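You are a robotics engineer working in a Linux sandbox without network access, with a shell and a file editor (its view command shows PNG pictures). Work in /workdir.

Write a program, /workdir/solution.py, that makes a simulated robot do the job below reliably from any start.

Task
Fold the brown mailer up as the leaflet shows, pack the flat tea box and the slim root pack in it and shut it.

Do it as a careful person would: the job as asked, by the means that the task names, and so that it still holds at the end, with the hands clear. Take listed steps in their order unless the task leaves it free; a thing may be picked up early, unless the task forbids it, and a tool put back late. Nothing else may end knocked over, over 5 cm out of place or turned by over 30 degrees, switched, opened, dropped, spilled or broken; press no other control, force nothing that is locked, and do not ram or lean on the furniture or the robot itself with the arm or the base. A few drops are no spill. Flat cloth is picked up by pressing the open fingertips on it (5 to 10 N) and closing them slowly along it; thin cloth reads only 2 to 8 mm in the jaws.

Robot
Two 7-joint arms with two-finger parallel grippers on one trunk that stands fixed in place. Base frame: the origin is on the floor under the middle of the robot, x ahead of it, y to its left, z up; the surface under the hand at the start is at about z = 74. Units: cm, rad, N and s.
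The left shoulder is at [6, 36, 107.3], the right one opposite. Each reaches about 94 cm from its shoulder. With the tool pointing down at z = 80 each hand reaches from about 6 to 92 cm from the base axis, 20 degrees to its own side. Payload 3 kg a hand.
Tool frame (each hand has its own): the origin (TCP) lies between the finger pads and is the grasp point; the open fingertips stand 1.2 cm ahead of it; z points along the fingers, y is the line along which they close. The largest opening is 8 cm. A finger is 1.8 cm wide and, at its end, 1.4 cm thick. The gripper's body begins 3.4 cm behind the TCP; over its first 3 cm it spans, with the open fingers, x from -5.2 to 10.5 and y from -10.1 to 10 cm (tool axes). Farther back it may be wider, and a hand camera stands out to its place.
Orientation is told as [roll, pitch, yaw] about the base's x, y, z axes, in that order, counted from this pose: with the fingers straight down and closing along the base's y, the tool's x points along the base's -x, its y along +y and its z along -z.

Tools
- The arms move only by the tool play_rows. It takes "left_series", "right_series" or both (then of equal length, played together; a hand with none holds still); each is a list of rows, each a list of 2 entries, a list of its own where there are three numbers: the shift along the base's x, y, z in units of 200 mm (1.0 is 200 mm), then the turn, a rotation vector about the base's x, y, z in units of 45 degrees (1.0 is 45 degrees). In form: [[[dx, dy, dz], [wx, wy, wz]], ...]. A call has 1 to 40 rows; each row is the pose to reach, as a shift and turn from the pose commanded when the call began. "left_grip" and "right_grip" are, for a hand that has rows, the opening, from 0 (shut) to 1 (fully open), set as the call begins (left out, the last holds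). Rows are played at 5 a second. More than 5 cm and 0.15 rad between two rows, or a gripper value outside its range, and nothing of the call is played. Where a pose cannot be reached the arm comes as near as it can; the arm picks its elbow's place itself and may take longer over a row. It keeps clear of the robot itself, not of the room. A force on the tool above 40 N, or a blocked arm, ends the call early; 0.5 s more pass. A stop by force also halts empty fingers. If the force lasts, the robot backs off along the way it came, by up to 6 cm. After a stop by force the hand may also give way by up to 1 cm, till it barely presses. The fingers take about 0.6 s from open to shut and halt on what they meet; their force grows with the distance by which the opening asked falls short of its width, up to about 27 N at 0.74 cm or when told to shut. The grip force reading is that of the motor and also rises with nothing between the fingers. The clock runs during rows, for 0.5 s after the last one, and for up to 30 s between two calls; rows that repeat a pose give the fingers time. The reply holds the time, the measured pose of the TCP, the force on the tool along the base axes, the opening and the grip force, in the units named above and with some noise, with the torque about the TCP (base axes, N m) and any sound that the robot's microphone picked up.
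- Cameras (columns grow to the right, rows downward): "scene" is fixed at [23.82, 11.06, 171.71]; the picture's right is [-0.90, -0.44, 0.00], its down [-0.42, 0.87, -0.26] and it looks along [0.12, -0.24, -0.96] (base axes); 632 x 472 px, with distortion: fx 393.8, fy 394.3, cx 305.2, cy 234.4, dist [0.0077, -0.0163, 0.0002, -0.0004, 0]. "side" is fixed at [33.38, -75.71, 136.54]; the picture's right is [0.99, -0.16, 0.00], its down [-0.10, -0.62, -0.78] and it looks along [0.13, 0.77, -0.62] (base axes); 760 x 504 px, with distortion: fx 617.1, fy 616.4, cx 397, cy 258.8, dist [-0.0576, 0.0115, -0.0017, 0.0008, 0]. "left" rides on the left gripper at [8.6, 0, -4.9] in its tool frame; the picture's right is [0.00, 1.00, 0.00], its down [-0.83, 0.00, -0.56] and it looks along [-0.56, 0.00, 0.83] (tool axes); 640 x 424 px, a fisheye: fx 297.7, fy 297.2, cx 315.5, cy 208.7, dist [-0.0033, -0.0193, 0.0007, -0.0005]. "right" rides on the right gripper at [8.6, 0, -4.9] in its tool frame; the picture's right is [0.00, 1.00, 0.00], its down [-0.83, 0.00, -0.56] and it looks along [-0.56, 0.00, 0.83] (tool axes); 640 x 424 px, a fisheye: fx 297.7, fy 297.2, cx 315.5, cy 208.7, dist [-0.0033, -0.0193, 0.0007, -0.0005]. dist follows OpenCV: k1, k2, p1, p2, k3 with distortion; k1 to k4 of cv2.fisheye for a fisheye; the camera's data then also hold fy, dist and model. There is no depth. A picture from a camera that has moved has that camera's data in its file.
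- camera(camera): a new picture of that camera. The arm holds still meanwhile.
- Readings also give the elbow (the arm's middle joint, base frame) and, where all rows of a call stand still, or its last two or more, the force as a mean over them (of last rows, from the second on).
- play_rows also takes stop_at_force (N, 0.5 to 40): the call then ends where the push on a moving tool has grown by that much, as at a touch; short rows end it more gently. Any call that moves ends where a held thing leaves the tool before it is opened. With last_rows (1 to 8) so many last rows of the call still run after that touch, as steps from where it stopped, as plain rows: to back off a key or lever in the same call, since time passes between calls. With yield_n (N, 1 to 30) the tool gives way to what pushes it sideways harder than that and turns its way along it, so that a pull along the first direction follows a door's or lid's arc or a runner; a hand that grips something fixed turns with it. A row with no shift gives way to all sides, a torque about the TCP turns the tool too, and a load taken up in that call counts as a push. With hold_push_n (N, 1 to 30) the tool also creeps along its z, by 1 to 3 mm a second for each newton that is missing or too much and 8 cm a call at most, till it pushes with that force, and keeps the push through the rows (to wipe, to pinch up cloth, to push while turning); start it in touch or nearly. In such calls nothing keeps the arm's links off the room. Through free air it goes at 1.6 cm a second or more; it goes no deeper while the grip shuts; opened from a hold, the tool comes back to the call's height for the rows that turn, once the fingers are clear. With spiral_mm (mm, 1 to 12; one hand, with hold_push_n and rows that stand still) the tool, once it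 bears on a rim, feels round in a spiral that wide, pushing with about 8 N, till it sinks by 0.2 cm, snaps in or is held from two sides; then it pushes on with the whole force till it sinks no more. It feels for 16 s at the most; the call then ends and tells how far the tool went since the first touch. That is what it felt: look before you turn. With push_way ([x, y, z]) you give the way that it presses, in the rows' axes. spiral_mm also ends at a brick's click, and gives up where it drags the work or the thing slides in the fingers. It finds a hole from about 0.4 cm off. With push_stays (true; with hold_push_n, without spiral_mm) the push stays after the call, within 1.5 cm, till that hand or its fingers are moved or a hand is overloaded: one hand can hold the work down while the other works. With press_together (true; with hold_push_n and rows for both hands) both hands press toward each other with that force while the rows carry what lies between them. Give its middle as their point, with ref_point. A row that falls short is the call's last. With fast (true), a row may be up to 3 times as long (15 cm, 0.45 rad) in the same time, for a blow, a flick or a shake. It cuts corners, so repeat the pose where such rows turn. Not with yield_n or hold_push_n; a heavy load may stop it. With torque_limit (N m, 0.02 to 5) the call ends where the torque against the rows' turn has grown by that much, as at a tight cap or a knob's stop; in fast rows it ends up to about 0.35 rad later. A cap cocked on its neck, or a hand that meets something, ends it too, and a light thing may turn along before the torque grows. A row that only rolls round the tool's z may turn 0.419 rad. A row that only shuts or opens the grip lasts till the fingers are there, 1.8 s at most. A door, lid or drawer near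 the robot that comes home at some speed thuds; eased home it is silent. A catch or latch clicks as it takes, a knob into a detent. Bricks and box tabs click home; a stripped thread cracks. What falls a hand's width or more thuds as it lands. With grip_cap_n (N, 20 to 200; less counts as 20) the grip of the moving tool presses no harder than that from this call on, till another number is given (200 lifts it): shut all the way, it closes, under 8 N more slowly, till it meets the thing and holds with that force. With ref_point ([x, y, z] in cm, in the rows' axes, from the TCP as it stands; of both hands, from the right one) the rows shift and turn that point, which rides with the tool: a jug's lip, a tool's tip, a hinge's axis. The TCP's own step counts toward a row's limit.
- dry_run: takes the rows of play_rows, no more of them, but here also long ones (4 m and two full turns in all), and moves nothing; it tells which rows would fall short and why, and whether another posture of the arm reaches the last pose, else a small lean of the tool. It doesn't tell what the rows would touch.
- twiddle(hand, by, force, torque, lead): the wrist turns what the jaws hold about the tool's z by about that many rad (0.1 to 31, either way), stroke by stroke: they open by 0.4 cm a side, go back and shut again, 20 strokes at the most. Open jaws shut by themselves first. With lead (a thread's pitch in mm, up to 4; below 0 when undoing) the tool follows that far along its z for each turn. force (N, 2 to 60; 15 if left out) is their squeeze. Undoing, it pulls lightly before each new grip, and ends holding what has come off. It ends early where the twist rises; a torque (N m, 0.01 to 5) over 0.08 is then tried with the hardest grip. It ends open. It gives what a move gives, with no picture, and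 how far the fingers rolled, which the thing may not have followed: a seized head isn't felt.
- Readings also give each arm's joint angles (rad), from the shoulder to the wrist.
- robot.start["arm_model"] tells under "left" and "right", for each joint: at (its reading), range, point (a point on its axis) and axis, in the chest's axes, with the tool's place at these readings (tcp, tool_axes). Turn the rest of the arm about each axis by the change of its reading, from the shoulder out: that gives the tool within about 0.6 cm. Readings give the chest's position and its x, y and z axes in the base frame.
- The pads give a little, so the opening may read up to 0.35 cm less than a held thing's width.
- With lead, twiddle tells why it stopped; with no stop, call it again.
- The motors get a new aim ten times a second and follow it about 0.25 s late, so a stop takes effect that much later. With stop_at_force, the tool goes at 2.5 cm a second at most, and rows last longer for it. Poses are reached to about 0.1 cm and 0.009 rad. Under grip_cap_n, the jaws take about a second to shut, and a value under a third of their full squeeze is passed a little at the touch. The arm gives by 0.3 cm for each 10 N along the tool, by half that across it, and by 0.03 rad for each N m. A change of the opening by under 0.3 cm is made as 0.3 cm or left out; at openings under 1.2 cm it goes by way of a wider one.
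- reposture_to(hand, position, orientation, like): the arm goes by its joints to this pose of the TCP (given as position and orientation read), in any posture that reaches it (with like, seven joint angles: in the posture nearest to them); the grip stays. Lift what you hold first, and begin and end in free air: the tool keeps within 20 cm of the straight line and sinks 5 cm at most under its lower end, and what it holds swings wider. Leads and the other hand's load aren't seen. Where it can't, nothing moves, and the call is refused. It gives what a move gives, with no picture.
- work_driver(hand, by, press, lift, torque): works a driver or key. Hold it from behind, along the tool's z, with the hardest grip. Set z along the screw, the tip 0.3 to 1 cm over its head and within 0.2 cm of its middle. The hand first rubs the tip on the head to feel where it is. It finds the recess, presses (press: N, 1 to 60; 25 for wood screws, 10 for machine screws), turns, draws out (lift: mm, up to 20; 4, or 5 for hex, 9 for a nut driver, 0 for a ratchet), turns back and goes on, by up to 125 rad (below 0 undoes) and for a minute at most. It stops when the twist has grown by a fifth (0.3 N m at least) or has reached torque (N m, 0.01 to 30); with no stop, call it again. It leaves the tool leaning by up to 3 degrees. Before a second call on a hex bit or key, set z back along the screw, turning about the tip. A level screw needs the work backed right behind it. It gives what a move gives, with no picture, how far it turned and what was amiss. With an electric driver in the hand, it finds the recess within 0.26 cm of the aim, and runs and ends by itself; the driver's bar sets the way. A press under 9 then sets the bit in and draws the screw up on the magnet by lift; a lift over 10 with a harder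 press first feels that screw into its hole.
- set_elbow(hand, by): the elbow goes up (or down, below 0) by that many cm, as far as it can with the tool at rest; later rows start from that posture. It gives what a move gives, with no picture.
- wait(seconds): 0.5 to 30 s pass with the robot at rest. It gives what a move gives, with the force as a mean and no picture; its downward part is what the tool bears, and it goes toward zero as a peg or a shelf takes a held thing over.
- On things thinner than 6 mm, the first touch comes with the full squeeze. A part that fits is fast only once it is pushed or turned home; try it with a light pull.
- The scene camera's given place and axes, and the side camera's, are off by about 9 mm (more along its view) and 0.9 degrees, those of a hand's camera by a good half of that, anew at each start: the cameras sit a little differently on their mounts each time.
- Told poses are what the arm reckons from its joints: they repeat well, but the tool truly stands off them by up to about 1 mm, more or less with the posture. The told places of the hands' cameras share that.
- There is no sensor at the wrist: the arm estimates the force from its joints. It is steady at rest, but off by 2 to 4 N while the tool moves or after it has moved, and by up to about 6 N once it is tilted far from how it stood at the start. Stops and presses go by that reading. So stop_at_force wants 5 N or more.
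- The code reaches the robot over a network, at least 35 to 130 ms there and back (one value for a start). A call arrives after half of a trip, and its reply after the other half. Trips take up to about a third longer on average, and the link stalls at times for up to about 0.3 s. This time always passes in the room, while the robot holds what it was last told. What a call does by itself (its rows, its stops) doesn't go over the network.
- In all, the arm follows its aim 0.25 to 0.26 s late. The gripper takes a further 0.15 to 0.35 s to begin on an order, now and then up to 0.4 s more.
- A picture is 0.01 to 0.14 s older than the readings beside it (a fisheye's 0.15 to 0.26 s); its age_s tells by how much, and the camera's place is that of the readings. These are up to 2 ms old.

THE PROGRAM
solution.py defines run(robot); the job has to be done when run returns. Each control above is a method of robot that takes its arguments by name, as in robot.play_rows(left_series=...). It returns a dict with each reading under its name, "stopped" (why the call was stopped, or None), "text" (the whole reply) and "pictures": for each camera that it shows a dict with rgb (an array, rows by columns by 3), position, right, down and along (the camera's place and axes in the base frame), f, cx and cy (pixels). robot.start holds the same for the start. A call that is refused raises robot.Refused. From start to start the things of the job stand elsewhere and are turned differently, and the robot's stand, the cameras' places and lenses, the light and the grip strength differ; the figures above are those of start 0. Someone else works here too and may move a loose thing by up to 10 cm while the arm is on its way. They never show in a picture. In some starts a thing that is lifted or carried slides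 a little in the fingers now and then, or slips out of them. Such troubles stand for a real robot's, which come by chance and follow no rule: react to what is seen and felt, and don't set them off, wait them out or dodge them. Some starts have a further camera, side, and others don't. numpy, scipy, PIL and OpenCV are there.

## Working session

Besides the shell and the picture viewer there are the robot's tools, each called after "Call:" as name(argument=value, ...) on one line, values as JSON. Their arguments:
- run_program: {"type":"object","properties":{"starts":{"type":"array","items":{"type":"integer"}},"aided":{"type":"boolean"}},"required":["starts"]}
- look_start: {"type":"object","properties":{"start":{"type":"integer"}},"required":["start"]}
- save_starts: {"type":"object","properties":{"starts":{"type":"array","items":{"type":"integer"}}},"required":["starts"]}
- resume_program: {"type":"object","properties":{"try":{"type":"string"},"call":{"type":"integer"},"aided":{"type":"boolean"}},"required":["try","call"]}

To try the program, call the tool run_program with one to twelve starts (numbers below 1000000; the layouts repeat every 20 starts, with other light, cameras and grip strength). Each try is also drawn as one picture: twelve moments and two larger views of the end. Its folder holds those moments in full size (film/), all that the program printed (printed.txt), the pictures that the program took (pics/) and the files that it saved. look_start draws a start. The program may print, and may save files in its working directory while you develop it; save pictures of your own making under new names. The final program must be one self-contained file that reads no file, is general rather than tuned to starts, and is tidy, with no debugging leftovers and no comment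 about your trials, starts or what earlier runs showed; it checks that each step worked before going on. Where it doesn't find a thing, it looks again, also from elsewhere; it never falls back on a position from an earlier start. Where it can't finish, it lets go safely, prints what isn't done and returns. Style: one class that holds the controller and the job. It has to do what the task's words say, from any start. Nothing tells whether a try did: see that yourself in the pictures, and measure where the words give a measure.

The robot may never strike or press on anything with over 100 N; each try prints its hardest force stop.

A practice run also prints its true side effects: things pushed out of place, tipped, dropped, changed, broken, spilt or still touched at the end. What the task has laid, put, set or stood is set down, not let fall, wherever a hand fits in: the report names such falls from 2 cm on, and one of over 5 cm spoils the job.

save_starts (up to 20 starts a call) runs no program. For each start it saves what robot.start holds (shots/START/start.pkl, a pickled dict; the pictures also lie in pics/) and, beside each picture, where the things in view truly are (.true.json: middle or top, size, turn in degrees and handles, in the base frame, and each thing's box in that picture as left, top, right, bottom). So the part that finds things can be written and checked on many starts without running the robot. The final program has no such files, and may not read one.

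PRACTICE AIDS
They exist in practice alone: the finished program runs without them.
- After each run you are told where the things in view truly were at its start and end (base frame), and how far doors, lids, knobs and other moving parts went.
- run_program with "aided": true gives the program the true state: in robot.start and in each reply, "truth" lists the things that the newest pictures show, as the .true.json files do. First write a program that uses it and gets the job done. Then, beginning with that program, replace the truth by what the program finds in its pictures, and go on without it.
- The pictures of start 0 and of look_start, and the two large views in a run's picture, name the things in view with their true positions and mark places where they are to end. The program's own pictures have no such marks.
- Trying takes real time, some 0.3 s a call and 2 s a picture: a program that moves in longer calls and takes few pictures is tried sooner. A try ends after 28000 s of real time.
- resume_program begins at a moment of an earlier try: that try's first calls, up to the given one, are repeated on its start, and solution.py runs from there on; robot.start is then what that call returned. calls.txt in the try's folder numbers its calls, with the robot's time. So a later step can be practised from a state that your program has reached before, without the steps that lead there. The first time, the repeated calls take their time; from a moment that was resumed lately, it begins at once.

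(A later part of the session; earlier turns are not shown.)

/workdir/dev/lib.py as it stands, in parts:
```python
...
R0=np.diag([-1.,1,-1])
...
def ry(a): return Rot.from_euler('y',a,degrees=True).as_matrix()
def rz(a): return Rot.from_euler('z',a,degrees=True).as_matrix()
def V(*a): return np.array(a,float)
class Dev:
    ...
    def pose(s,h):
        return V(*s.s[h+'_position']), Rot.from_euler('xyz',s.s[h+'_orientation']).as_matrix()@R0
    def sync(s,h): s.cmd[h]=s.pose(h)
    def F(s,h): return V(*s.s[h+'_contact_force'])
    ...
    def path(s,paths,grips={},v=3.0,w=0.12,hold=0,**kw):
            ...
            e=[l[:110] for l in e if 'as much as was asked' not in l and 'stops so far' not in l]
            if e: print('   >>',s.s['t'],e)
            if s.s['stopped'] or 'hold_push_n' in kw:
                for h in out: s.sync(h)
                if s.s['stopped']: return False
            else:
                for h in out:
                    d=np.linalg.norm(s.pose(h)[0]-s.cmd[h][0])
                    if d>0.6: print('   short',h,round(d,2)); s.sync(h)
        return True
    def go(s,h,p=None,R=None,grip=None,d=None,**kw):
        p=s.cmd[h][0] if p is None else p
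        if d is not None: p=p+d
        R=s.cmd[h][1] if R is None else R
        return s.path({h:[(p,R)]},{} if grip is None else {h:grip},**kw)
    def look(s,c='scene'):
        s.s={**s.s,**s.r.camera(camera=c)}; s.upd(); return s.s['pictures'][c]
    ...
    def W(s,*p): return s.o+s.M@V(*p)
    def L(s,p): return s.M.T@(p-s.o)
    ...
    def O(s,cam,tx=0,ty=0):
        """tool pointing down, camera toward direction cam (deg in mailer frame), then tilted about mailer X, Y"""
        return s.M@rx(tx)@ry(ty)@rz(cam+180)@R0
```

```bash
cd /workdir && cat dev/geo.py dev/edge0.py dev/edges.py dev/e7.py mk.sh; nproc; free -g
```

```text
import numpy as np, cv2, json, pickle
from PIL import Image
def project(cam, P):
    P=np.asarray(P,float); d=P-np.array(cam['position'])
    x=d@np.array(cam['right']); y=d@np.array(cam['down']); z=d@np.array(cam['along'])
    k=cam.get('dist',[0]*5)
    if cam.get('model')=='fisheye':
        r=np.hypot(x,y)+1e-12; th=np.arctan2(r,z); t2=th*th
        td=th*(1+t2*(k[0]+t2*(k[1]+t2*(k[2]+t2*k[3]))))
        a=x/r*td; b=y/r*td
    else:
        a0=x/z;b0=y/z;r2=a0*a0+b0*b0
        g=1+r2*(k[0]+r2*(k[1]+r2*k[4]))
        a=a0*g+2*k[2]*a0*b0+k[3]*(r2+2*a0*a0); b=b0*g+k[2]*(r2+2*b0*b0)+2*k[3]*a0*b0
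    return np.stack([cam['f']*a+cam['cx'],cam.get('fy',cam['f'])*b+cam['cy']],-1)
def rectify(cam,o,ex,ey,xr,yr,res):
    xs=np.arange(xr[0],xr[1],res); ys=np.arange(yr[1],yr[0],-res)
    X,Y=np.meshgrid(xs,ys)
    P=np.array(o)+X[...,None]*np.array(ex)+Y[...,None]*np.array(ey)
    uv=project(cam,P).astype(np.float32)
    return cv2.remap(cam['rgb'],uv[...,0],uv[...,1],cv2.INTER_CUBIC)
def loadpic(p):
    c=json.load(open(p[:-4]+'.json')); c['rgb']=np.array(Image.open(p).convert('RGB')); return c
def truth(n):
    T={}
    for c in ['scene','side','left','right']:
        try:
            for t in json.load(open(f'/workdir/shots/{n}/pics/000_{c}.true.json'))['things']: T[t['name']]=t
        except Exception as e: pass
    return T
import sys; sys.path.insert(0,'dev')
from geo import *
out={}
for n in range(20):
    s=pickle.load(open(f'shots/{n}/start.pkl','rb')); T=truth(n); m=T['brown mailer']
    im=rectify(s['pictures']['scene'],[0,0,74],[0,1,0],[1,0,0],(-50,50),(10,50),0.25).astype(float)+3
    g=cv2.GaussianBlur(np.log(im[...,1])-0.5*np.log(im[...,0]*im[...,2]),(0,0),1)
    G=g>0.1
    P=np.array([(-50+j*.25,50-np.nonzero(G[:,j])[0].max()*.25) for j in range(G.shape[1]) if G[:,j].sum()>8])
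    best=None; rng=np.random.default_rng(0)
    for i in range(500):
        a,b=P[rng.choice(len(P),2,False)]; k=(b[1]-a[1])/(b[0]-a[0]); 
        if abs(k)>0.3: continue
        inl=abs(P[:,1]-a[1]-k*(P[:,0]-a[0]))<0.3
        if best is None or inl.sum()>best.sum(): best=inl
    k,c=np.polyfit(*P[best].T,1); yaw=-np.degrees(np.arctan(k))
    a=np.radians(yaw); f=lambda p:np.round([np.cos(a)*(p[0]-c)+np.sin(a)*p[1],-np.sin(a)*(p[0]-m['centre'][0])+np.cos(a)*(p[1]-m['centre'][1])])
    print(n,round(c,1),round(yaw,1),'mailer',f(m['centre']),round(m['yaw']+90-yaw),*[(k[:6],f(T[k]['centre']).tolist()) for k in ('flat tea box','slim root pack','muslin','leaflet','folded yellow t-shirt') if k in T])
    out[tuple(m['centre'][:2])]=(round(float(c),1),round(float(yaw),1))
open('dev/edges.py','w').write('EDGES='+repr(out)+'\n')
EDGES={(38.0, -7.6): (24.7, -3.8), (54.1, -4.2): (34.4, 6.6), (48.1, -16.5): (34.7, -3.4), (49.5, 6.9): (33.0, 5.0), (44.4, -8.7): (26.6, -7.6), (53.1, -9.5): (37.3, -3.3), (39.9, 6.3): (22.9, 1.9), (38.2, 4.0): (23.3, 1.1), (47.6, 3.0): (28.2, -2.9), (37.5, 3.2): (23.5, -7.0), (48.9, 7.7): (33.4, -0.3), (47.0, -12.2): (32.1, -0.5), (45.7, -14.4): (36.0, -5.1), (44.6, 13.6): (27.2, 3.2), (44.5, -4.6): (23.3, -1.1), (35.6, 10.9): (24.6, 0.8), (37.9, -2.7): (27.7, -6.5), (39.4, -1.7): (25.1, 3.6), (42.0, 3.2): (22.9, -1.1), (55.5, -10.2): (37.9, -4.1)}
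def run(robot):
    d=Dev(robot); d.fitflat(); W=d.W; O=d.O
    key=tuple(d.T['brown mailer']['centre'][:2]); ex,eyaw=EDGES[key]; full=key==(37.9,-2.7)
    Mg=rz(eyaw-90); e0=V(ex,0,74); og=e0+Mg[:,0]*((d.o-e0)@Mg[:,0])+Mg[:,1]*7.3
    d.path({'left':[(W(-10.7,0,12),O(180))],'right':[(W(25,0,22),O(-90))]},{'left':6.4,'right':0})
    d.go('left',W(-10.7,0,2.2))
    d.go('left',d=V(0,0,-2),stop_at_force=6,v=0.3)
    d.go('left',hold=3,hold_push_n=12)
    z=d.cmd['left'][0][2]-74
    d.o,d.M=og,Mg
    d.go('left',W(-10.7,0,z),O(180),v=0.8,w=0.04,hold_push_n=12)
    d.go('left',d=V(0,0,3)); d.go('left',W(-12,5,18),O(135))
    d.T={}; d.look('left'); d.look('right'); print('goal',og,eyaw-90); d.fitflat()
    d.path({'left':[(W(-3,3,12),O(90,-33)),(W(0,2.3,2.5),O(90,-33))]})
    d.go('left',d=V(0,0,-3),stop_at_force=8,v=0.3)
    d.go('left',hold=6,hold_push_n=25,push_way=[0,0,-1],push_stays=True)
    Rr=O(-90,33)
    def tip(y,z): return (W(2.8,y,z)+Rr[:,0]*0.9-Rr[:,2]*1.22,Rr)
    def tip(y,z): return (W(2.8,y,z)-Rr[:,0]*(-0.9)-Rr[:,2]*1.22,Rr)
    def arc(a,r): return tip(-4.66-r*np.cos(np.radians(a)),0.15+r*np.sin(np.radians(a)))
    def rep(tag):
        q=d.L(d.pose('right')[0]-tip(0,0)[0]+d.o); y=-q[1]-4.66; z=q[2]-0.15
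        d.T.pop('front wall',0); d.look('right')
        print(tag,'finger r %.2f a %.1f'%(np.hypot(y,z),np.degrees(np.arctan2(z,y))),'FW',d.T.get('front wall',{}).get('now'),d.M.T@d.F('right'),d.L(V(*d.T['brown mailer']['centre'])),d.T['brown mailer']['tilt'])
    d.path({'right':[tip(-11.5,8),tip(-11.5,-1.2),tip(-9.8,-1.2)]},v=2)
    rr=lambda a: np.interp(a,[-15,0,25,60],[5.3,5.1,4.9,4.3])
    d.path({'right':[arc(a,rr(a)) for a in np.linspace(-15,90,18)]},hold=3); rep('90')
    d.path({'right':[arc(a,rr(a)) for a in np.linspace(90,140,8)]},hold=3); robot.wait(seconds=5); rep('140')
    d.path({'right':[arc(a,rr(a)) for a in np.linspace(140,50,8)]},hold=3); rep('rest')
    if not full: return
    for b in (60,35,10):
        d.path({'right':[arc(50,8.5),arc(100,8.5)]})
        Rr=O(-90,15)
        def arc2(a,r): p,R=arc(a,r); return p-R[:,0]*1.8,R
        d.path({'right':[arc2(100,8),arc2(95,4.8)]+[arc2(a,4.8) for a in np.linspace(95,b,8)]},hold=3); robot.wait(seconds=5); rep('rev')
        d.path({'right':[arc2(a,4.8) for a in np.linspace(b,95,8)]+[arc2(100,8.5)]},hold=3); rep('rest')
    d.go('right',d=V(0,0,10)); d.go('right',V(45,-22,92),rz(0)@R0)
    d.go('left',d=V(0,0,12)); d.go('left',V(45,12,92),rx(-56)@rz(-90)@R0)
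    for yaw,g in ((0,0),(90,4)):
        d.go('right',V(45,-14,92),rz(yaw)@R0,grip=g,hold=4); d.look('left')
        print('pose',d.pose('right'))
    d.go('left',V(45,30,105),R0)
    for a in (45,55,65):
        d.go('right',V(58,-18,84),rx(a)@rz(-90)@R0,grip=0)
        d.go('right',V(58,-18,73),stop_at_force=5,v=0.4)
        p,Rm=d.pose('right'); print(a,'h',round(p[2]-74,2),'down in tool',-Rm[2],d.s['right_joint angles'])
        d.go('right',d=V(0,0,6))
#!/bin/bash
cat "$@" > /workdir/solution.py
2
               total        used        free      shared  buff/cache   available
Mem:               3           0           3           0           0           3
Swap:              0           0           0
```

View /workdir/start0/pics/000_scene.png

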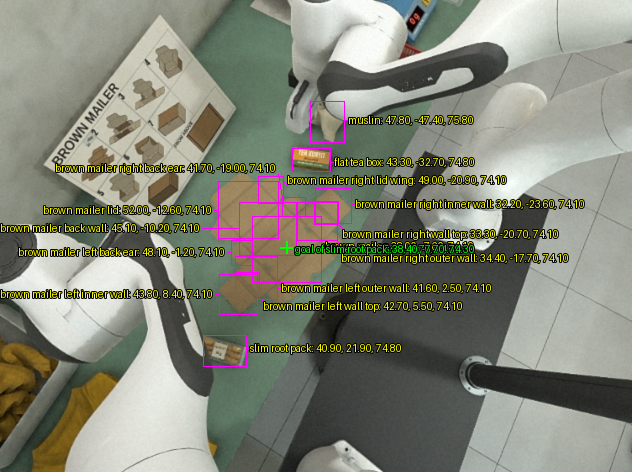

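View /workdir/start0/pics/000_side.png

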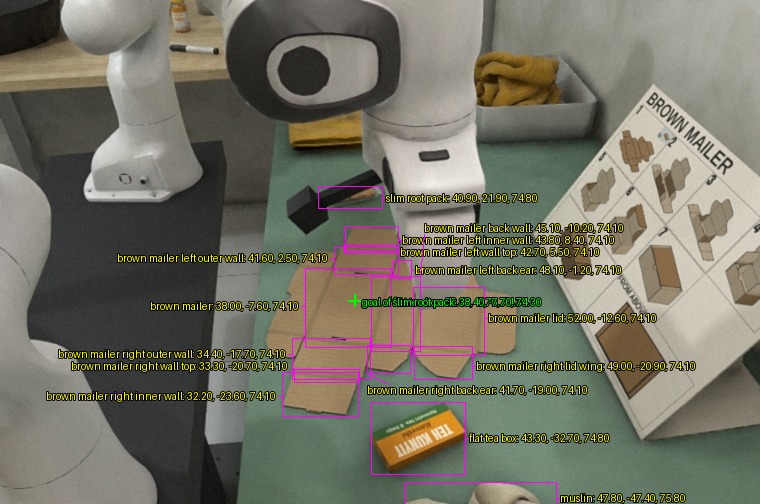

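```bash
cd /workdir && cut -c1-150 runs/016_start5/calls.txt | tail -32; cat runs/016_start5/printed.txt | cut -c1-200; ls runs/016_start5 runs/016_start5/film; pip list 2>/dev/null | head -30; python3 dev/edge0.py
```

```text
1 3.6 s play_rows
2 5.0 s play_rows
3 6.5 s play_rows
4 7.9 s play_rows
5 11.3 s play_rows
6 12.2 s play_rows
7 14.2 s play_rows
8 14.3 s camera
9 14.5 s camera
10 17.5 s play_rows
11 19.1 s play_rows
12 21.1 s play_rows
13 26.1 s play_rows
14 31.0 s play_rows
15 31.1 s camera
16 33.9 s play_rows
17 39.5 s wait
18 39.7 s camera
19 42.5 s play_rows
20 42.6 s camera
fit [53.08 -9.52 74.  ] -103.05 13
   short left 0.69
goal [44.09 -9.01 74.  ] -93.3
fit [46.82 -8.9  74.  ] -90.03 13
90 finger r 4.40 a 87.7 FW 86.3 [ 1.6 -3.5 -0.8] [0.2  0.28 0.1 ] 0
140 finger r 4.38 a 136.1 FW 135.7 [ 1.9 -1.6  5.6] [0.2  0.28 0.1 ] 0
rest finger r 4.56 a 50.5 FW 79.3 [1.7 0.9 0.9] [0.2  0.28 0.1 ] 0
runs/016_start5:
calls.txt
film
film.png
pics
printed.txt
solution.py

runs/016_start5/film:
00_0s.png
01_5s.png
02_5s.png
03_11s.png
04_18s.png
05_18s.png
06_26s.png
07_26s.png
08_34s.png
09_40s.png
10_40s.png
11_43s.png
0 24.7 -3.8 mailer [14.  0.] -16 ('flat t', [21.0, -25.0]) ('slim r', [15.0, 30.0]) ('muslin', [26.0, -39.0])
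1 34.4 6.6 mailer [19.  0.] -3 ('flat t', [5.0, -23.0]) ('slim r', [11.0, 33.0]) ('muslin', [26.0, -34.0])
2 34.7 -3.4 mailer [14.  0.] -48 ('flat t', [12.0, -24.0]) ('slim r', [13.0, 32.0]) ('leafle', [56.0, 15.0])
3 33.0 5.0 mailer [17.  0.] 67 ('flat t', [14.0, -19.0]) ('slim r', [10.0, 31.0]) ('muslin', [26.0, -36.0])
4 26.6 -7.6 mailer [19.  0.] 22 ('flat t', [17.0, -26.0]) ('slim r', [16.0, 26.0]) ('muslin', [27.0, -44.0]) ('leafle', [51.0, -6.0])
5 37.3 -3.3 mailer [16.  0.] -10 ('flat t', [21.0, -28.0]) ('slim r', [17.0, 28.0])
6 22.9 1.9 mailer [17.  0.] 15 ('flat t', [18.0, -29.0]) ('slim r', [9.0, 25.0]) ('muslin', [26.0, -44.0]) ('leafle', [53.0, -5.0])
7 23.3 1.1 mailer [15.  0.] -26 ('flat t', [15.0, -29.0]) ('slim r', [19.0, 29.0]) ('muslin', [27.0, -40.0]) ('leafle', [51.0, -1.0])
8 28.2 -2.9 mailer [19.  0.] -37 ('flat t', [20.0, -30.0]) ('slim r', [11.0, 21.0]) ('muslin', [26.0, -47.0])
9 23.5 -7.0 mailer [14.  0.] -22 ('flat t', [13.0, -29.0]) ('slim r', [8.0, 23.0]) ('muslin', [27.0, -42.0]) ('leafle', [54.0, 5.0]) ('folded', [22.0, 58.0])
10 33.4 -0.3 mailer [15.  0.] 65 ('flat t', [9.0, -25.0]) ('slim r', [19.0, 32.0]) ('muslin', [25.0, -38.0])
11 32.1 -0.5 mailer [15.  0.] 19 ('flat t', [13.0, -24.0]) ('slim r', [13.0, 27.0]) ('muslin', [27.0, -35.0])
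12 36.0 -5.1 mailer [11.  0.] -34 ('flat t', [10.0, -23.0]) ('slim r', [21.0, 27.0]) ('leafle', [52.0, 6.0])
13 27.2 3.2 mailer [18.  0.] 19 ('flat t', [8.0, -26.0]) ('slim r', [15.0, 30.0])
14 23.3 -1.1 mailer [21.  0.] -71 ('flat t', [13.0, -29.0]) ('slim r', [17.0, 30.0]) ('muslin', [29.0, -40.0]) ('leafle', [50.0, 7.0])
15 24.6 0.8 mailer [11.  0.] 19 ('flat t', [9.0, -32.0]) ('slim r', [12.0, 27.0]) ('leafle', [52.0, 4.0]) ('folded', [23.0, 57.0])
16 27.7 -6.5 mailer [10.  0.] 19 ('flat t', [15.0, -28.0]) ('slim r', [8.0, 30.0]) ('muslin', [26.0, -40.0]) ('leafle', [54.0, -8.0])
17 25.1 3.6 mailer [14.  0.] -33 ('flat t', [9.0, -22.0]) ('slim r', [22.0, 31.0]) ('muslin', [28.0, -37.0]) ('leafle', [56.0, 4.0])
18 22.9 -1.1 mailer [19.  0.] -16 ('flat t', [21.0, -29.0]) ('slim r', [9.0, 24.0]) ('muslin', [27.0, -43.0])
19 37.9 -4.1 mailer [18.  0.] 39 ('flat t', [21.0, -22.0]) ('slim r', [14.0, 34.0]) ('muslin', [27.0, -35.0])
```

```bash
cd /workdir && python3 - <<'E'
s=open('dev/lib.py').read()
s=s.replace("""                    if d>0.6: print('   short',h,round(d,2)); s.sync(h)
""","""                    if d>1.0: print('   short',h,round(d,2)); s.sync(h); return False
""")
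open('dev/lib.py','w').write(s)
E
cat > dev/e8.py <<'E'
def run(robot):
    d=Dev(robot); d.s={**d.s,**robot.wait(seconds=0.5)}
def run(robot):
    st=robot.wait(seconds=0.5); robot.start={**robot.start,**st}
    d=Dev(robot); W=d.W; O=d.O
    d.M=rz(-90.03); d.o=V(46.82,-8.9,74)+d.M@V(0.2,0.28,0)
    Rr=O(-90,33)
    def tip(y,z,sx=0.9): return (W(2.8,y,z)+Rr[:,0]*sx-Rr[:,2]*1.22,Rr)
    def arc(a,r,sx=0.9): return tip(-4.66-r*np.cos(np.radians(a)),0.15+r*np.sin(np.radians(a)),sx)
    def rep(tag):
        d.T.pop('front wall',0); d.look('right')
        print(tag,'FW',d.T.get('front wall',{}).get('now'),d.M.T@d.F('right'),d.L(V(*d.T['brown mailer']['centre'])),d.T['brown mailer']['tilt'])
    for b in (62,45,25,8):
        d.path({'right':[arc(70,8.5),arc(100,8.5)]})
        Rr=O(-90,15)
        d.path({'right':[arc(100,8,-.9),arc(95,5,-.9)]+[arc(a,5,-.9) for a in np.linspace(95,b,8)]},hold=3); robot.wait(seconds=5); rep('rev')
        d.path({'right':[arc(a,5,-.9) for a in np.linspace(b,95,8)]+[arc(100,8.5,-.9)]},hold=3); rep('rest')
    d.go('right',d=V(0,0,10)); d.go('right',V(40,-15,92),R0)
    d.go('left',d=V(0,0,12)); d.go('left',V(50,30,100),R0)
    p0,A=d.cmd['right']
    for name,R in (('camfwd20',ry(-20)@rz(180)@R0),('camback0',R0),('camright20',ry(-20)@rz(90)@R0),('camleft20',ry(-20)@rz(-90)@R0)):
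        rows=[[((V(x,-3,73.5)-p0)/20).tolist(),(Rot.from_matrix(R@A.T).as_rotvec()/(np.pi/4)).tolist()] for x in range(34,14,-2)]
        r=robot.dry_run(right_series=rows); print(name,list(r.keys()),r['text'][:500])
E
./mk.sh dev/lib.py dev/e8.py
```

```text
(no output)
```

Call:
resume_program(try="016_start5", call=20, aided=true)

```text
start 5: the program ran to its end; ended at 112 s after 34 calls; force stops 1, the hardest at 44 N; side effects: none; picture: runs/017_start5/film.png
truly, at the start (base frame, cm): brown mailer middle [53.1, -9.5, 74.1], turned -103.0 degrees; flat tea box middle [56.3, -37.3, 74.8], turned 169.0 degrees; brown mailer inside top [53.5, -9.6, 74.3], turned -103.0 degrees; slim root pack middle [55.3, 18.7, 74.8], turned -57.0 degrees; brown mailer left inner wall middle [56.9, 7.0, 74.1], turned to -0.0 degrees (shut 90.0, open 0.0); brown mailer left wall top middle [56.2, 4.0, 74.1], turned to -0.0 degrees (shut 90.0, open 0.0); brown mailer right inner wall middle [49.2, -26.1, 74.1], turned to -0.0 degrees (shut 90.0, open 0.0); brown mailer right wall top middle [49.9, -23.1, 74.1], turned to -0.0 degrees (shut 90.0, open 0.0); brown mailer right outer wall middle [50.7, -20.0, 74.1], turned to -0.0 degrees (shut 90.0, open 0.0); brown mailer left outer wall middle [55.5, 0.9, 74.1], turned to -0.0 degrees (shut 90.0, open 0.0); brown mailer right back ear middle [58.1, -20.4, 74.1], turned to 0.0 degrees (shut 90.0, open 0.0); brown mailer left front ear middle [48.1, 1.4, 74.1], turned to -0.0 degrees (shut 90.0, open 0.0); brown mailer left back ear middle [62.4, -1.9, 74.1], turned to 0.0 degrees (shut 90.0, open 0.0); brown mailer right front ear middle [43.8, -17.1, 74.1], turned to -0.0 degrees (shut 90.0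, open 0.0); brown mailer right lid wing middle [65.5, -21.4, 74.1], turned to 0.0 degrees (shut 90.0, open 0.0); brown mailer left lid wing middle [69.5, -4.3, 74.1], turned to 0.0 degrees (shut 90.0, open 0.0)
truly, at the end (base frame, cm): brown mailer middle [47.1, -9.1, 74.2], turned -90.0 degrees; flat tea box middle [56.3, -37.3, 74.8], turned 169.0 degrees; brown mailer inside top [47.5, -9.1, 74.3], turned -90.0 degrees; slim root pack middle [55.3, 18.7, 74.8], turned -57.0 degrees; brown mailer front wall middle [39.9, -9.1, 75.4], turned to 25.8 degrees (shut 90.0, open 0.0); brown mailer right front ear middle [40.0, -18.6, 75.3], turned to -0.5 degrees (shut 90.0, open 0.0); brown mailer right outer wall middle [47.1, -19.8, 74.2], turned to 0.0 degrees (shut 90.0, open 0.0); brown mailer back wall middle [54.6, -9.1, 74.2], turned to 0.1 degrees (shut 90.0, open 0.0); brown mailer left front ear middle [40.0, 0.4, 75.3], turned to -0.5 degrees (shut 90.0, open 0.0); brown mailer right wall top middle [47.1, -23.0, 74.2], turned to 0.0 degrees (shut 90.0, open 0.0); brown mailer right back ear middle [54.4, -18.5, 74.2], turned to 0.0 degrees (shut 90.0, open 0.0); brown mailer left outer wall middle [47.0, 1.6, 74.2], turned to 0.0 degrees (shut 90.0, open 0.0); brown mailer right inner wall middle [47.1, -26.1, 74.2], turned to 0.0 degrees (shut 90.0, open 0.0); brown mailer left back ear middle [54.4, 0.4, 74.2], turned to 0.0 degrees (shut 90.0, open 0.0); brown mailer left wall top middle [47.0, 4.8, 74.2], turned to 0.1 degrees (shut 90.0, open 0.0); brown mailer lid middle [61.9, -9.0, 74.2], turned to -0.0 degrees (shut 90.0, open 0.0)
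truly, parts that move: brown mailer left inner wall turns from 90 (shut) to 0 (open) degrees: -0 at the start, -0 to -0 on the way, -0 at the end; brown mailer left wall top turns from 90 (shut) to 0 (open) degrees: -0 at the start, -0 to 0.1 on the way, 0.1 at the end; brown mailer right inner wall turns from 90 (shut) to 0 (open) degrees: -0 at the start, -0 to -0 on the way, 0 at the end; brown mailer right wall top turns from 90 (shut) to 0 (open) degrees: -0 at the start, -0 to -0 on the way, 0 at the end; brown mailer right outer wall turns from 90 (shut) to 0 (open) degrees: -0 at the start, -0 to -0 on the way, 0 at the end; brown mailer left outer wall turns from 90 (shut) to 0 (open) degrees: -0 at the start, -0 to -0 on the way, 0 at the end; brown mailer right back ear turns from 90 (shut) to 0 (open) degrees: 0 at the start, 0 to 0 on the way, 0 at the end; brown mailer left front ear turns from 90 (shut) to 0 (open) degrees: -0 at the start, -2.5 to -0 on the way, -0.5 at the end
rev FW 60.3 [0.4 1.2 0.6] [-0.   0.   0.1] 0
rest FW 63.3 [ 1.   0.5 -0.3] [-0.   0.   0.1] 0
rev FW 43.2 [0.6 0.6 0.9] [-0.   0.   0.1] 0
rest FW 63.1 [1.4 0.3 0.3] [-0.   0.   0.1] 0
rev FW 22.6 [0.2 0.2 1.9] [-0.   0.   0.1] 0
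rest FW 42.8 [0.7 0.5 1.5] [-0.   0.   0.1] 0
rev FW 5.7 [1.9 0.  1.4] [-0.   0.   0.1] 0
rest FW 25.8 [ 1.2 -0.2  0.8] [-0.   0.   0.1] 0
   >> 101.6 ['right hand out of reach, approached as far as the arm can: row 1 (row 1: the arm would meet the other arm; sho']
   short right 8.83
   >> 102.4 ['right hand out of reach, approached as far as the arm can: row 1 (row 1: the arm would meet the other arm; sho']
   short right 8.73
   >> 104.1 ['stopped in row 4 (right hand): the force on the tool passed its limit at 44 N (the readings are from after the']
camfwd20 ['stopped', 'text', 'right hand would fall short', 'truth', 'pictures'] right hand would fall short: row 1, 2, 3, 4, 5, 6, 7, 10 (row 1: joint 7 at its end (1 is at the shoulder); short by 5.4 cm and 0.942 rad; no clear posture reaches the last pose from here)
camback0 ['stopped', 'text', 'right hand would fall short', 'truth', 'pictures'] right hand would fall short: row 10 (row 10: the arm would meet the robot's body; short by 1.1 cm and 0.0 rad; no clear posture reaches the last pose from here)
camright20 ['stopped', 'text', 'right hand would fall short', 'truth', 'pictures'] right hand would fall short: row 10 (row 10: the arm would meet the robot's body; short by 1.6 cm and 0.0 rad; no clear posture reaches the last pose from here)
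camleft20 ['stopped', 'text', 'right hand would fall short', 'truth', 'pictures'] right hand would fall short: row 9, 10 (row 9: joint 7 at its end (1 is at the shoulder); short by 0.5 cm and 0.0 rad; no clear posture reaches the last pose from here)
```

```bash
cd /workdir && cat > dev/e8.py <<'E'
def run(robot):
    st=robot.wait(seconds=0.5); robot.start={**robot.start,**st}
    d=Dev(robot); W=d.W; O=d.O
    d.M=rz(-90.03); d.o=V(46.82,-8.9,74)+d.M@V(0.2,0.28,0)
    Rr=O(-90,33)
    def tip(y,z,sx=0.9): return (W(2.8,y,z)+Rr[:,0]*sx-Rr[:,2]*1.22,Rr)
    def arc(a,r,sx=0.9): return tip(-4.66-r*np.cos(np.radians(a)),0.15+r*np.sin(np.radians(a)),sx)
    def rep(tag):
        d.T.pop('front wall',0); d.look('left')
        print(tag,'FW',d.T.get('front wall',{}).get('now'))
    rep('0'); robot.wait(seconds=25); rep('25s')
    d.path({'right':[arc(50,8.5),arc(100,8.5)]}); rep('over')
    Rr=O(-90,15)
    d.path({'right':[arc(100,8,-.9),arc(95,5,-.9)]}); rep('in')
    for b in (74,68,62):
        d.path({'right':[arc(a,5,-.9) for a in np.linspace(95,b,4)]},hold=3); rep('rev')
        d.path({'right':[arc(a,5,-.9) for a in np.linspace(b,95,4)]},hold=3); rep('rest')
    d.path({'right':[arc(a,5,-.9) for a in np.linspace(95,b,4)]},hold=3); robot.wait(seconds=5); rep('rev')
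    d.path({'right':[arc(a,5,-.9) for a in np.linspace(b,95,4)]},hold=3); rep('rest')
E
./mk.sh dev/lib.py dev/e8.py
```

```text
(no output)
```

Call:
resume_program(try="016_start5", call=20, aided=true)

```text
start 5: the program ran to its end; ended at 96 s after 25 calls; force stops 0; side effects: parcel is still touched; picture: runs/018_start5/film.png
truly, at the start (base frame, cm): brown mailer middle [53.1, -9.5, 74.1], turned -103.0 degrees; flat tea box middle [56.3, -37.3, 74.8], turned 169.0 degrees; brown mailer inside top [53.5, -9.6, 74.3], turned -103.0 degrees; slim root pack middle [55.3, 18.7, 74.8], turned -57.0 degrees; brown mailer left inner wall middle [56.9, 7.0, 74.1], turned to -0.0 degrees (shut 90.0, open 0.0); brown mailer left wall top middle [56.2, 4.0, 74.1], turned to -0.0 degrees (shut 90.0, open 0.0); brown mailer right inner wall middle [49.2, -26.1, 74.1], turned to -0.0 degrees (shut 90.0, open 0.0); brown mailer right wall top middle [49.9, -23.1, 74.1], turned to -0.0 degrees (shut 90.0, open 0.0); brown mailer right outer wall middle [50.7, -20.0, 74.1], turned to -0.0 degrees (shut 90.0, open 0.0); brown mailer left outer wall middle [55.5, 0.9, 74.1], turned to -0.0 degrees (shut 90.0, open 0.0); brown mailer right back ear middle [58.1, -20.4, 74.1], turned to 0.0 degrees (shut 90.0, open 0.0); brown mailer left front ear middle [48.1, 1.4, 74.1], turned to -0.0 degrees (shut 90.0, open 0.0); brown mailer left back ear middle [62.4, -1.9, 74.1], turned to 0.0 degrees (shut 90.0, open 0.0); brown mailer right front ear middle [43.8, -17.1, 74.1], turned to -0.0 degrees (shut 90.0, open 0.0); brown mailer right lid wing middle [65.5, -21.4, 74.1], turned to 0.0 degrees (shut 90.0, open 0.0); brown mailer left lid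 wing middle [69.5, -4.3, 74.1], turned to 0.0 degrees (shut 90.0, open 0.0)
truly, at the end (base frame, cm): brown mailer middle [47.1, -9.1, 74.1], turned -90.0 degrees; flat tea box middle [56.3, -37.3, 74.8], turned 169.0 degrees; brown mailer inside top [47.5, -9.1, 74.3], turned -90.0 degrees; slim root pack middle [55.3, 18.7, 74.8], turned -57.0 degrees; brown mailer front wall middle [41.2, -9.1, 76.7], turned to 63.3 degrees (shut 90.0, open 0.0); brown mailer back wall middle [54.6, -9.1, 74.2], turned to 0.1 degrees (shut 90.0, open 0.0); brown mailer right front ear middle [41.2, -18.6, 76.5], turned to -1.3 degrees (shut 90.0, open 0.0); brown mailer right back ear middle [54.5, -18.6, 74.2], turned to 0.0 degrees (shut 90.0, open 0.0); brown mailer right outer wall middle [47.1, -19.8, 74.2], turned to 0.0 degrees (shut 90.0, open 0.0); brown mailer left back ear middle [54.4, 0.4, 74.2], turned to 0.0 degrees (shut 90.0, open 0.0); brown mailer left outer wall middle [47.0, 1.6, 74.2], turned to 0.0 degrees (shut 90.0, open 0.0); brown mailer lid middle [61.9, -9.0, 74.2], turned to -0.0 degrees (shut 90.0, open 0.0); brown mailer left front ear middle [41.2, 0.4, 76.5], turned to -1.3 degrees (shut 90.0, open 0.0); brown mailer right wall top middle [47.1, -23.0, 74.2], turned to 0.0 degrees (shut 90.0, open 0.0); brown mailer left wall top middle [47.0, 4.8, 74.2], turned to 0.1 degrees (shut 90.0, open 0.0); brown mailer right lid wing middle [61.9, -17.8, 74.2], turned to 0.0 degrees (shut 90.0, open 0.0)
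truly, parts that move: brown mailer left inner wall turns from 90 (shut) to 0 (open) degrees: -0 at the start, -0 to -0 on the way, -0 at the end; brown mailer left wall top turns from 90 (shut) to 0 (open) degrees: -0 at the start, -0 to 0.1 on the way, 0.1 at the end; brown mailer right inner wall turns from 90 (shut) to 0 (open) degrees: -0 at the start, -0 to -0 on the way, -0 at the end; brown mailer right wall top turns from 90 (shut) to 0 (open) degrees: -0 at the start, -0 to -0 on the way, 0 at the end; brown mailer right outer wall turns from 90 (shut) to 0 (open) degrees: -0 at the start, -0 to -0 on the way, 0 at the end; brown mailer left outer wall turns from 90 (shut) to 0 (open) degrees: -0 at the start, -0 to -0 on the way, 0 at the end; brown mailer right back ear turns from 90 (shut) to 0 (open) degrees: 0 at the start, 0 to 0 on the way, 0 at the end; brown mailer left front ear turns from 90 (shut) to 0 (open) degrees: -0 at the start, -1.3 to -0 on the way, -1.3 at the end
0 FW 79.3
25s FW 79.3
over FW 79.2
in FW 79.2
rev FW 71.5
rest FW 71.5
rev FW 65.9
rest FW 65.9
rev FW 59.8
rest FW 63.3
rev FW 60.1
rest FW 63.3
```

```bash
cd /workdir
cat dev/e2.py dev/e3.py dev/e4.py | cut -c1-190; for r in 008 009 010 011; do echo == $r; grep -v '>>' runs/${r}_start16/printed.txt | cut -c1-130 | head -22; done
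```

```text
def run(robot):
    d=Dev(robot); d.fitflat(); W=d.W; O=d.O
    d.path({'left':[(W(-15,0,15),O(180))],'right':[(W(15,-7,15),O(0,-3))]},{'left':5,'right':8})
    d.go('left',W(-5.5,0,3),O(180,0,-20))
    d.go('left',d=V(0,0,-3),stop_at_force=8,v=0.3)
    d.go('left',hold=8,hold_push_n=22,push_way=[0,0,-1],push_stays=True)
    print('left on floor',d.L(d.pose('left')[0]),d.F('left'))
    Rr=O(0,4,0)
    def tip(y,z): # front pad's lower inner edge at (y,z)
        ty=Rr[:,1]*np.sign(Rr[:,1]@d.M[:,1])
        return (W(3,y,z)+ty*4-Rr[:,2]*1.22,Rr)
    d.path({'right':[tip(-11.3,5),tip(-11.3,1)]})
    d.path({'right':[tip(-11.3,-1)]},stop_at_force=5,v=0.2)
    z0=d.L(d.pose('right')[0]-tip(0,0)[0]+d.o)[2]
    print('z0',z0,d.F('right'))
    d.path({'right':[tip(-11.3,z0)]},hold=2)
    for y in np.arange(-10.4,-9.2,0.1):
        d.path({'right':[tip(y,z0)]},v=0.2,hold=3); print(round(y,2),d.L(d.pose('right')[0]-tip(0,0)[0]+d.o),d.M.T@d.F('right'),d.M.T@d.F('left'),d.s['right_width'])
        if (d.M.T@d.F('right'))[1]<-8: break
    r0=-y-4.66
    def arc(a,r): return tip(-4.66-r*np.cos(np.radians(a)),z0+r*np.sin(np.radians(a)))
    d.path({'right':[arc(a,r0) for a in range(2,21,2)]},hold=2)
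    print(d.M.T@d.F('right'),d.M.T@d.F('left'))
    d.angles('20',('right',))
    if d.T['front wall']['now']<5: return
    last=20
    for top in (45,70,90,110,130):
        rr=lambda a: np.interp(a,[20,45],[r0,5.0])
        d.path({'right':[arc(a,rr(a)) for a in range(last,top+1,5)]},hold=3)
        print(d.M.T@d.F('right'),d.M.T@d.F('left'))
        d.angles('held %d'%top,('right',))
        back=max(top-60,20)
        d.path({'right':[arc(a,rr(a)) for a in range(top,back-1,-5)]},hold=3)
        d.angles('back %d'%back,('right',))
        last=back
    robot.wait(seconds=20)
    d.angles('waited',('right',))
def run(robot):
    d=Dev(robot); d.M=rz(-77.4); d.o=V(38.06,-2.70,74); W=d.W; O=d.O
    Rr=d.cmd['right'][1]
    def tip(y,z):
        ty=Rr[:,1]*np.sign(Rr[:,1]@d.M[:,1])
        return (W(3,y,z)+ty*4-Rr[:,2]*1.22,Rr)
    def arc(a,r): return tip(-4.66-r*np.cos(np.radians(a)),0.09+r*np.sin(np.radians(a)))
    def rep(tag):
        q=d.L(d.pose('right')[0]-tip(0,0)[0]+d.o); y=-q[1]-4.66; z=q[2]-0.15
        d.look('right'); print(tag,'finger r %.2f a %.1f'%(np.hypot(y,z),np.degrees(np.arctan2(z,y))),'FW',d.T['front wall']['now'],d.M.T@d.F('right'),d.T['brown mailer']['centre'])
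    rep(0)
    last=0
    for a in (8,16,24,32,45,60):
        d.path({'right':[arc(b,5.1-0.002*b) for b in np.linspace(last,a,5)[1:]]},hold=2); last=a
        rep(a)
    if d.T['front wall']['now']<20: return
    d.path({'right':[arc(60,6.5)]},hold=2); rep('released')
    robot.wait(seconds=10); rep('10 s')
    d.path({'right':[arc(30,8),arc(3,7),arc(3,5)]},hold=2); rep('under')
    last=5
    for top in (70,90,110,130):
        d.path({'right':[arc(a,4.8) for a in range(last,top+1,5)]},hold=3); rep('held')
        back=max(top-70,5)
        d.path({'right':[arc(a,4.8) for a in range(top,back-1,-5)]},hold=3); rep('back')
        last=back
    robot.wait(seconds=20); rep('20 s')
def run(robot):
    d=Dev(robot); d.fitflat(); W=d.W; O=d.O
    d.path({'left':[(W(0,2,15),O(180))],'right':[(W(25,-7,20),O(0))]},{'left':8,'right':8})
    d.go('left',W(0,2,3))
    d.go('left',d=V(0,0,-3),stop_at_force=6,v=0.3)
    d.go('left',hold=4,hold_push_n=8)
    d.go('left',V(33.5,-2.7,d.cmd['left'][0][2]),rz(-15)@d.cmd['left'][1],v=0.6,w=0.03,hold_push_n=8)
    print('hand',d.pose('left')[0],d.s['left_orientation'],d.F('left'))
    d.go('left',d=V(0,0,3)); d.go('left',d=V(0,20,15))
    d.T={}; d.angles('dragged',('scene','right')); d.fitflat()
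    d.go('left',W(-5.5,0,3),O(180,0,-25),grip=3)
    d.go('left',d=V(0,0,-3),stop_at_force=8,v=0.3)
    d.go('left',hold=8,hold_push_n=22,push_way=[0,0,-1],push_stays=True)
    Rr=O(0,20,0)
    def tip(y,z):
        ty=Rr[:,1]*np.sign(Rr[:,1]@d.M[:,1])
        return (W(4,y,z)+ty*4-Rr[:,2]*1.22,Rr)
    def arc(a,r): return tip(-4.66-r*np.cos(np.radians(a)),0.15+r*np.sin(np.radians(a)))
    def rep(tag):
        q=d.L(d.pose('right')[0]-tip(0,0)[0]+d.o); y=-q[1]-4.66; z=q[2]-0.15
        d.look('right'); print(tag,'finger r %.2f a %.1f'%(np.hypot(y,z),np.degrees(np.arctan2(z,y))),'FW',d.T['front wall']['now'],d.M.T@d.F('right'),d.M.T@d.F('left'),d.T['brown mailer']['
    d.path({'right':[tip(-11.5,6),tip(-11.5,-0.7),tip(-10.2,-0.7)]},v=1.5,hold=2); rep('under')
    last=-7
    rr=lambda a: np.interp(a,[-7,10,40],[5.55,5.4,4.8])
    for top in (10,30,50,70,90,110):
        d.path({'right':[arc(a,rr(a)) for a in np.linspace(last,top,10)]},hold=3); rep('held')
        back=max(top-60,-7)
        d.path({'right':[arc(a,rr(a)) for a in np.linspace(top,back,10)]},hold=3); rep('back')
        last=back
    robot.wait(seconds=20); rep('20 s')
== 008
fit [37.92 -2.72 74.  ] -77.72 11
left on floor [-5.51 -0.03  1.72] [-3.5  2.8 21.7]
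z0 0.09394596370651698 [-0.9 -1.3  2.3]
-10.7 [  0.03 -10.64   0.12] [-0.3  -1.37  2.6 ] [-3.7  -2.88 22.4 ]
-10.5 [ -0.01 -10.54   0.1 ] [ 0.19 -2.4   4.4 ] [-3.46 -2.73 22.4 ]
-10.4 [ -0.04 -10.38   0.1 ] [-1.56  0.34  2.  ] [-3.48 -2.82 22.3 ]
-10.3 [ -0.03 -10.38   0.08] [-2.79 -1.54  4.5 ] [-3.46 -2.73 22.3 ]
-10.2 [  0.01 -10.27   0.11] [ 0.22 -3.22  2.4 ] [-3.62 -3.   22.4 ]
[ 0.3  -0.99  0.7 ] [-3.46 -2.73 22.3 ]
20 t 25.3 [38.0, -2.7, 74.1] -78.0 tilt 0 
== 009
fit [37.92 -2.72 74.  ] -77.72 11
left on floor [-5.5  -0.02  1.72] [-3.5  2.2 22.6]
z0 0.09394596370651698 [-0.1 -1.6  3. ]
-10.4 [  0.04 -10.37   0.09] [ 1.36 -0.81  0.4 ] [-3.36 -2.75 22.9 ] 8.0
-10.3 [  0.01 -10.32   0.11] [ 0.98 -2.57  0.8 ] [-2.93 -2.64 22.7 ] 8.0
-10.2 [  0.01 -10.31   0.1 ] [ 1.57 -3.62  0.9 ] [-2.91 -2.54 22.6 ] 8.0
-10.1 [  0.04 -10.27   0.08] [ 1.88 -5.94  2.  ] [-2.86 -2.34 22.4 ] 8.0
-10.0 [  0.05 -10.24   0.09] [ 3.2  -7.86  2.7 ] [-2.86 -1.83 22.2 ] 8.0
-9.9 [  0.05 -10.2    0.09] [ 2.87 -8.91  3.1 ] [-2.72 -1.66 22.  ] 8.0
[-0.51 -2.35  0.2 ] [-2.5  -0.68 21.9 ]
20 t 27.2 [38.1, -2.7, 74.1] -77.0 tilt 0 
== 010
0 t 24.2 [38.0, -2.7, 74.1] -77.0 tilt 0 
[ 3.1  -6.21  1.62] [ 2.87 -7.48  1.4 ]
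0.3
[ 3.1  -6.21  1.65] [ 2.58 -7.42  1.1 ]
0.6
[ 3.04 -6.19  1.78] [ 2.85 -7.58  1.2 ]
1.7
[ 3.05 -6.19  1.82] [ 1.34 -5.61  1.  ]
2.1
[ 3.08 -6.18  1.92] [ 1.26 -5.49  0.5 ]
3.1
[ 3.04 -6.17  2.04] [ 2.42 -5.34  1.  ]
4.1
[ 3.04 -6.16  2.09] [ 2.75 -5.72  0.2 ]
4.6
== 011
0 finger r 5.67 a -0.4 FW 0.0 [ 2.82 -8.93  3.1 ] [38.0, -2.7, 74.1]
8 finger r 5.14 a 5.7 FW 5.5 [  4.34 -10.4    0.2 ] [38.4, -2.5, 74.1]
16 finger r 4.81 a 16.2 FW 0.2 [0.24 0.15 1.  ] [38.5, -2.5, 74.1]
24 finger r 4.81 a 24.6 FW 0.2 [ 0.51 -0.93  0.6 ] [38.5, -2.5, 74.1]
32 finger r 4.77 a 32.9 FW 0.2 [ 0.53 -0.84  1.1 ] [38.5, -2.5, 74.1]
45 finger r 4.79 a 47.5 FW 0.2 [ 0.55 -0.74  1.6 ] [38.5, -2.5, 74.1]
60 finger r 4.81 a 62.7 FW 0.2 [-1.08 -0.27  1.3 ] [38.5, -2.5, 74.1]
```

```bash
cd /workdir && cat >> dev/lib.py <<'E'
    def ang(s,tag,cams=('right',),h=None):
        seen={}
        for c in cams:
            s.look(c)
            for t in s.s.get('truth') or []: seen[t['name'].replace('brown mailer ','')]=t
        m=seen.get('brown mailer')
        ab=lambda k:''.join(w[0] for w in k.split()).upper()
        print(tag,'' if m is None else f"{s.L(V(*m['centre']))} y{m['yaw']:.0f} t{m['tilt']}",' '.join(f"{ab(k)}={t['now']:.0f}" for k,t in sorted(seen.items()) if abs(t.get('now',0))>1.4),'' if h is None else f"F{np.round(s.M.T@s.F(h))}")
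def resumed(robot):
    st=robot.wait(seconds=0.5); robot.start={**robot.start,**st}
    return Dev(robot)
E
cat > dev/e9.py <<'E'
def run(robot):
    d=resumed(robot); W=d.W; O=d.O
    d.M=rz(-90.03); d.o=V(46.82,-8.9,74)+d.M@V(0.2,0.28,0)
    def tip(x,z,t):
        R=O(180,0,t); return (W(x,-2.5,z)-R[:,0]*0.9-R[:,2]*1.22,R)
    d.go('right',d=V(-1,0,8)); d.path({'right':[(W(20,-9,12),O(-90)),tip(22,8,0),tip(20.6,0.8,0)]})
    d.path({'right':[tip(20.6,-1,0)]},stop_at_force=5,v=0.2)
    z0=d.L(d.pose('right')[0])[2]-1.22; print('z0',z0,d.F('right'))
    way=(-d.M[:,0]).tolist()
    for f in (6,):
        d.path({'right':[tip(19.9,z0+0.03,0)]},v=0.4,hold=1)
        d.go('right',hold=3,hold_push_n=f,push_way=way)
        x0=d.L(d.pose('right')[0])[0]-0.9; print('x0',x0); d.ang('push',h='right')
        d.path({'right':[tip(x0-6*(1-np.cos(a)),z0+6*np.sin(a),0) for a in np.radians([2,5,9,14])]},hold_push_n=f,push_way=way)
        p=d.L(d.pose('right')[0])-V(0.9,0,1.22); print(p); d.ang('lift',h='right')
        d.path({'right':[tip(p[0]-0.03*t,p[2]+0.02*t,t) for t in (6,12,18,24,30,36)]})
        d.ang('tilt',h='right')
E
./mk.sh dev/lib.py dev/e9.py
```

```text
(no output)
```

Call:
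resume_program(try="016_start5", call=20, aided=true)

```text
start 5: the program ran to its end; ended at 58 s after 11 calls; force stops 0; side effects: parcel is still touched; picture: runs/019_start5/film.png
truly, at the start (base frame, cm): brown mailer middle [53.1, -9.5, 74.1], turned -103.0 degrees; flat tea box middle [56.3, -37.3, 74.8], turned 169.0 degrees; brown mailer inside top [53.5, -9.6, 74.3], turned -103.0 degrees; slim root pack middle [55.3, 18.7, 74.8], turned -57.0 degrees; brown mailer left inner wall middle [56.9, 7.0, 74.1], turned to -0.0 degrees (shut 90.0, open 0.0); brown mailer left wall top middle [56.2, 4.0, 74.1], turned to -0.0 degrees (shut 90.0, open 0.0); brown mailer right inner wall middle [49.2, -26.1, 74.1], turned to -0.0 degrees (shut 90.0, open 0.0); brown mailer right wall top middle [49.9, -23.1, 74.1], turned to -0.0 degrees (shut 90.0, open 0.0); brown mailer right outer wall middle [50.7, -20.0, 74.1], turned to -0.0 degrees (shut 90.0, open 0.0); brown mailer left outer wall middle [55.5, 0.9, 74.1], turned to -0.0 degrees (shut 90.0, open 0.0); brown mailer right back ear middle [58.1, -20.4, 74.1], turned to 0.0 degrees (shut 90.0, open 0.0); brown mailer left front ear middle [48.1, 1.4, 74.1], turned to -0.0 degrees (shut 90.0, open 0.0); brown mailer left back ear middle [62.4, -1.9, 74.1], turned to 0.0 degrees (shut 90.0, open 0.0); brown mailer right front ear middle [43.8, -17.1, 74.1], turned to -0.0 degrees (shut 90.0, open 0.0); brown mailer right lid wing middle [65.5, -21.4, 74.1], turned to 0.0 degrees (shut 90.0, open 0.0); brown mailer left lid wing middle [69.5, -4.3, 74.1], turned to 0.0 degrees (shut 90.0, open 0.0)
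truly, at the end (base frame, cm): brown mailer middle [47.1, -9.1, 74.1], turned -90.0 degrees; flat tea box middle [56.3, -37.3, 74.8], turned 169.0 degrees; brown mailer inside top [47.5, -9.1, 74.3], turned -90.0 degrees; slim root pack middle [55.3, 18.7, 74.8], turned -57.0 degrees; brown mailer right inner wall middle [47.1, -26.0, 74.3], turned to 0.1 degrees (shut 90.0, open 0.0); brown mailer back wall middle [54.6, -9.0, 74.2], turned to 0.1 degrees (shut 90.0, open 0.0); brown mailer right wall top middle [47.1, -22.9, 74.2], turned to 0.5 degrees (shut 90.0, open 0.0); brown mailer front wall middle [41.9, -9.1, 76.9], turned to 79.2 degrees (shut 90.0, open 0.0); brown mailer right outer wall middle [47.1, -19.8, 74.2], turned to 0.8 degrees (shut 90.0, open 0.0); brown mailer right front ear middle [41.9, -18.6, 76.8], turned to -1.3 degrees (shut 90.0, open 0.0); brown mailer right back ear middle [54.4, -18.5, 74.2], turned to 0.0 degrees (shut 90.0, open 0.0); brown mailer left back ear middle [54.4, 0.4, 74.2], turned to 0.0 degrees (shut 90.0, open 0.0); brown mailer left outer wall middle [47.1, 1.6, 74.2], turned to 0.0 degrees (shut 90.0, open 0.0); brown mailer left front ear middle [41.9, 0.4, 76.8], turned to -1.3 degrees (shut 90.0, open 0.0); brown mailer lid middle [61.9, -9.0, 74.2], turned to -0.0 degrees (shut 90.0, open 0.0); brown mailer left wall top middle [47.0, 4.8, 74.2], turned to 0.1 degrees (shut 90.0, open 0.0)
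truly, parts that move: brown mailer left inner wall turns from 90 (shut) to 0 (open) degrees: -0 at the start, -0 to -0 on the way, -0 at the end; brown mailer left wall top turns from 90 (shut) to 0 (open) degrees: -0 at the start, -0 to 0.1 on the way, 0.1 at the end; brown mailer right inner wall turns from 90 (shut) to 0 (open) degrees: -0 at the start, -0 to 0.1 on the way, 0.1 at the end; brown mailer right wall top turns from 90 (shut) to 0 (open) degrees: -0 at the start, -0 to 0.5 on the way, 0.5 at the end; brown mailer right outer wall turns from 90 (shut) to 0 (open) degrees: -0 at the start, -0 to 0.8 on the way, 0.8 at the end; brown mailer left outer wall turns from 90 (shut) to 0 (open) degrees: -0 at the start, -0 to -0 on the way, 0 at the end; brown mailer right back ear turns from 90 (shut) to 0 (open) degrees: 0 at the start, 0 to 0 on the way, 0 at the end; brown mailer left front ear turns from 90 (shut) to 0 (open) degrees: -0 at the start, -1.3 to -0 on the way, -1.3 at the end
z0 0.01999999999999491 [ 0.6 -0.2  0.9]
x0 19.71114906466392
push [-0.   0.   0.1] y-90 t0 FW=79 F[ 6. -0.  3.]
[19.34 -2.55  1.48]
lift [-0.   0.   0.1] y-90 t0 FW=79 F[-0. -0.  0.]
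tilt [-0.   0.   0.1] y-90 t0 FW=79 F[-0. -1.  2.]
```

```bash
cd /workdir && cat > dev/e9.py <<'E'
def run(robot):
    d=resumed(robot); W=d.W; O=d.O
    d.M=rz(-90.03); d.o=V(46.82,-8.9,74)+d.M@V(0.2,0.28,0)
    def tip(x,z,t):
        R=O(180,0,t); return (W(x,-2.5,z)-R[:,0]*0.9*-1-R[:,2]*1.22,R)
    def at():
        p,R=d.pose('right'); return d.L(p+R[:,0]*0.9+R[:,2]*1.22)
    d.go('right',d=V(-1,0,8)); d.path({'right':[(W(20,-9,12),O(-90)),tip(22,8,0),tip(20.6,0.8,0)]})
    d.path({'right':[tip(20.6,-1,0)]},stop_at_force=5,v=0.2)
    z0=at()[2]; print('z0',at(),d.F('right'))
    for k,(up,t) in enumerate(((0.6,0),(1.0,3),(1.5,10))):
        z=z0+1.8*np.sin(np.radians(t))
        d.path({'right':[tip(20.3,z,t)]},v=0.5,hold=1)
        d.path({'right':[tip(19.45-0.15*k,z,t)]},v=0.1,hold=1,stop_at_force=8)
        x0=at()[0]; d.ang(f'push {at()}',h='right')
        d.path({'right':[tip(x0-0.1-0.3*up,z+up,t)]},v=0.15)
        d.ang(f'lift {at()}',h='right')
        d.path({'right':[tip(20.3,z+up,t)]},v=0.5); d.ang('free')
E
./mk.sh dev/lib.py dev/e9.py; python3 - <<'E'
import sys; sys.path.insert(0,'/workdir/dev')
from lib import *
print(rz(360)@R0)
E
```

```text
[[-1.  0.  0.]
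 [ 0.  1.  0.]
 [ 0.  0. -1.]]
```

```bash
cd /workdir && sed -i 's/-R\[:,0\]\*0.9\*-1/-R[:,0]*0.9/' dev/e9.py && ./mk.sh dev/lib.py dev/e9.py
```

```text
(no output)
```

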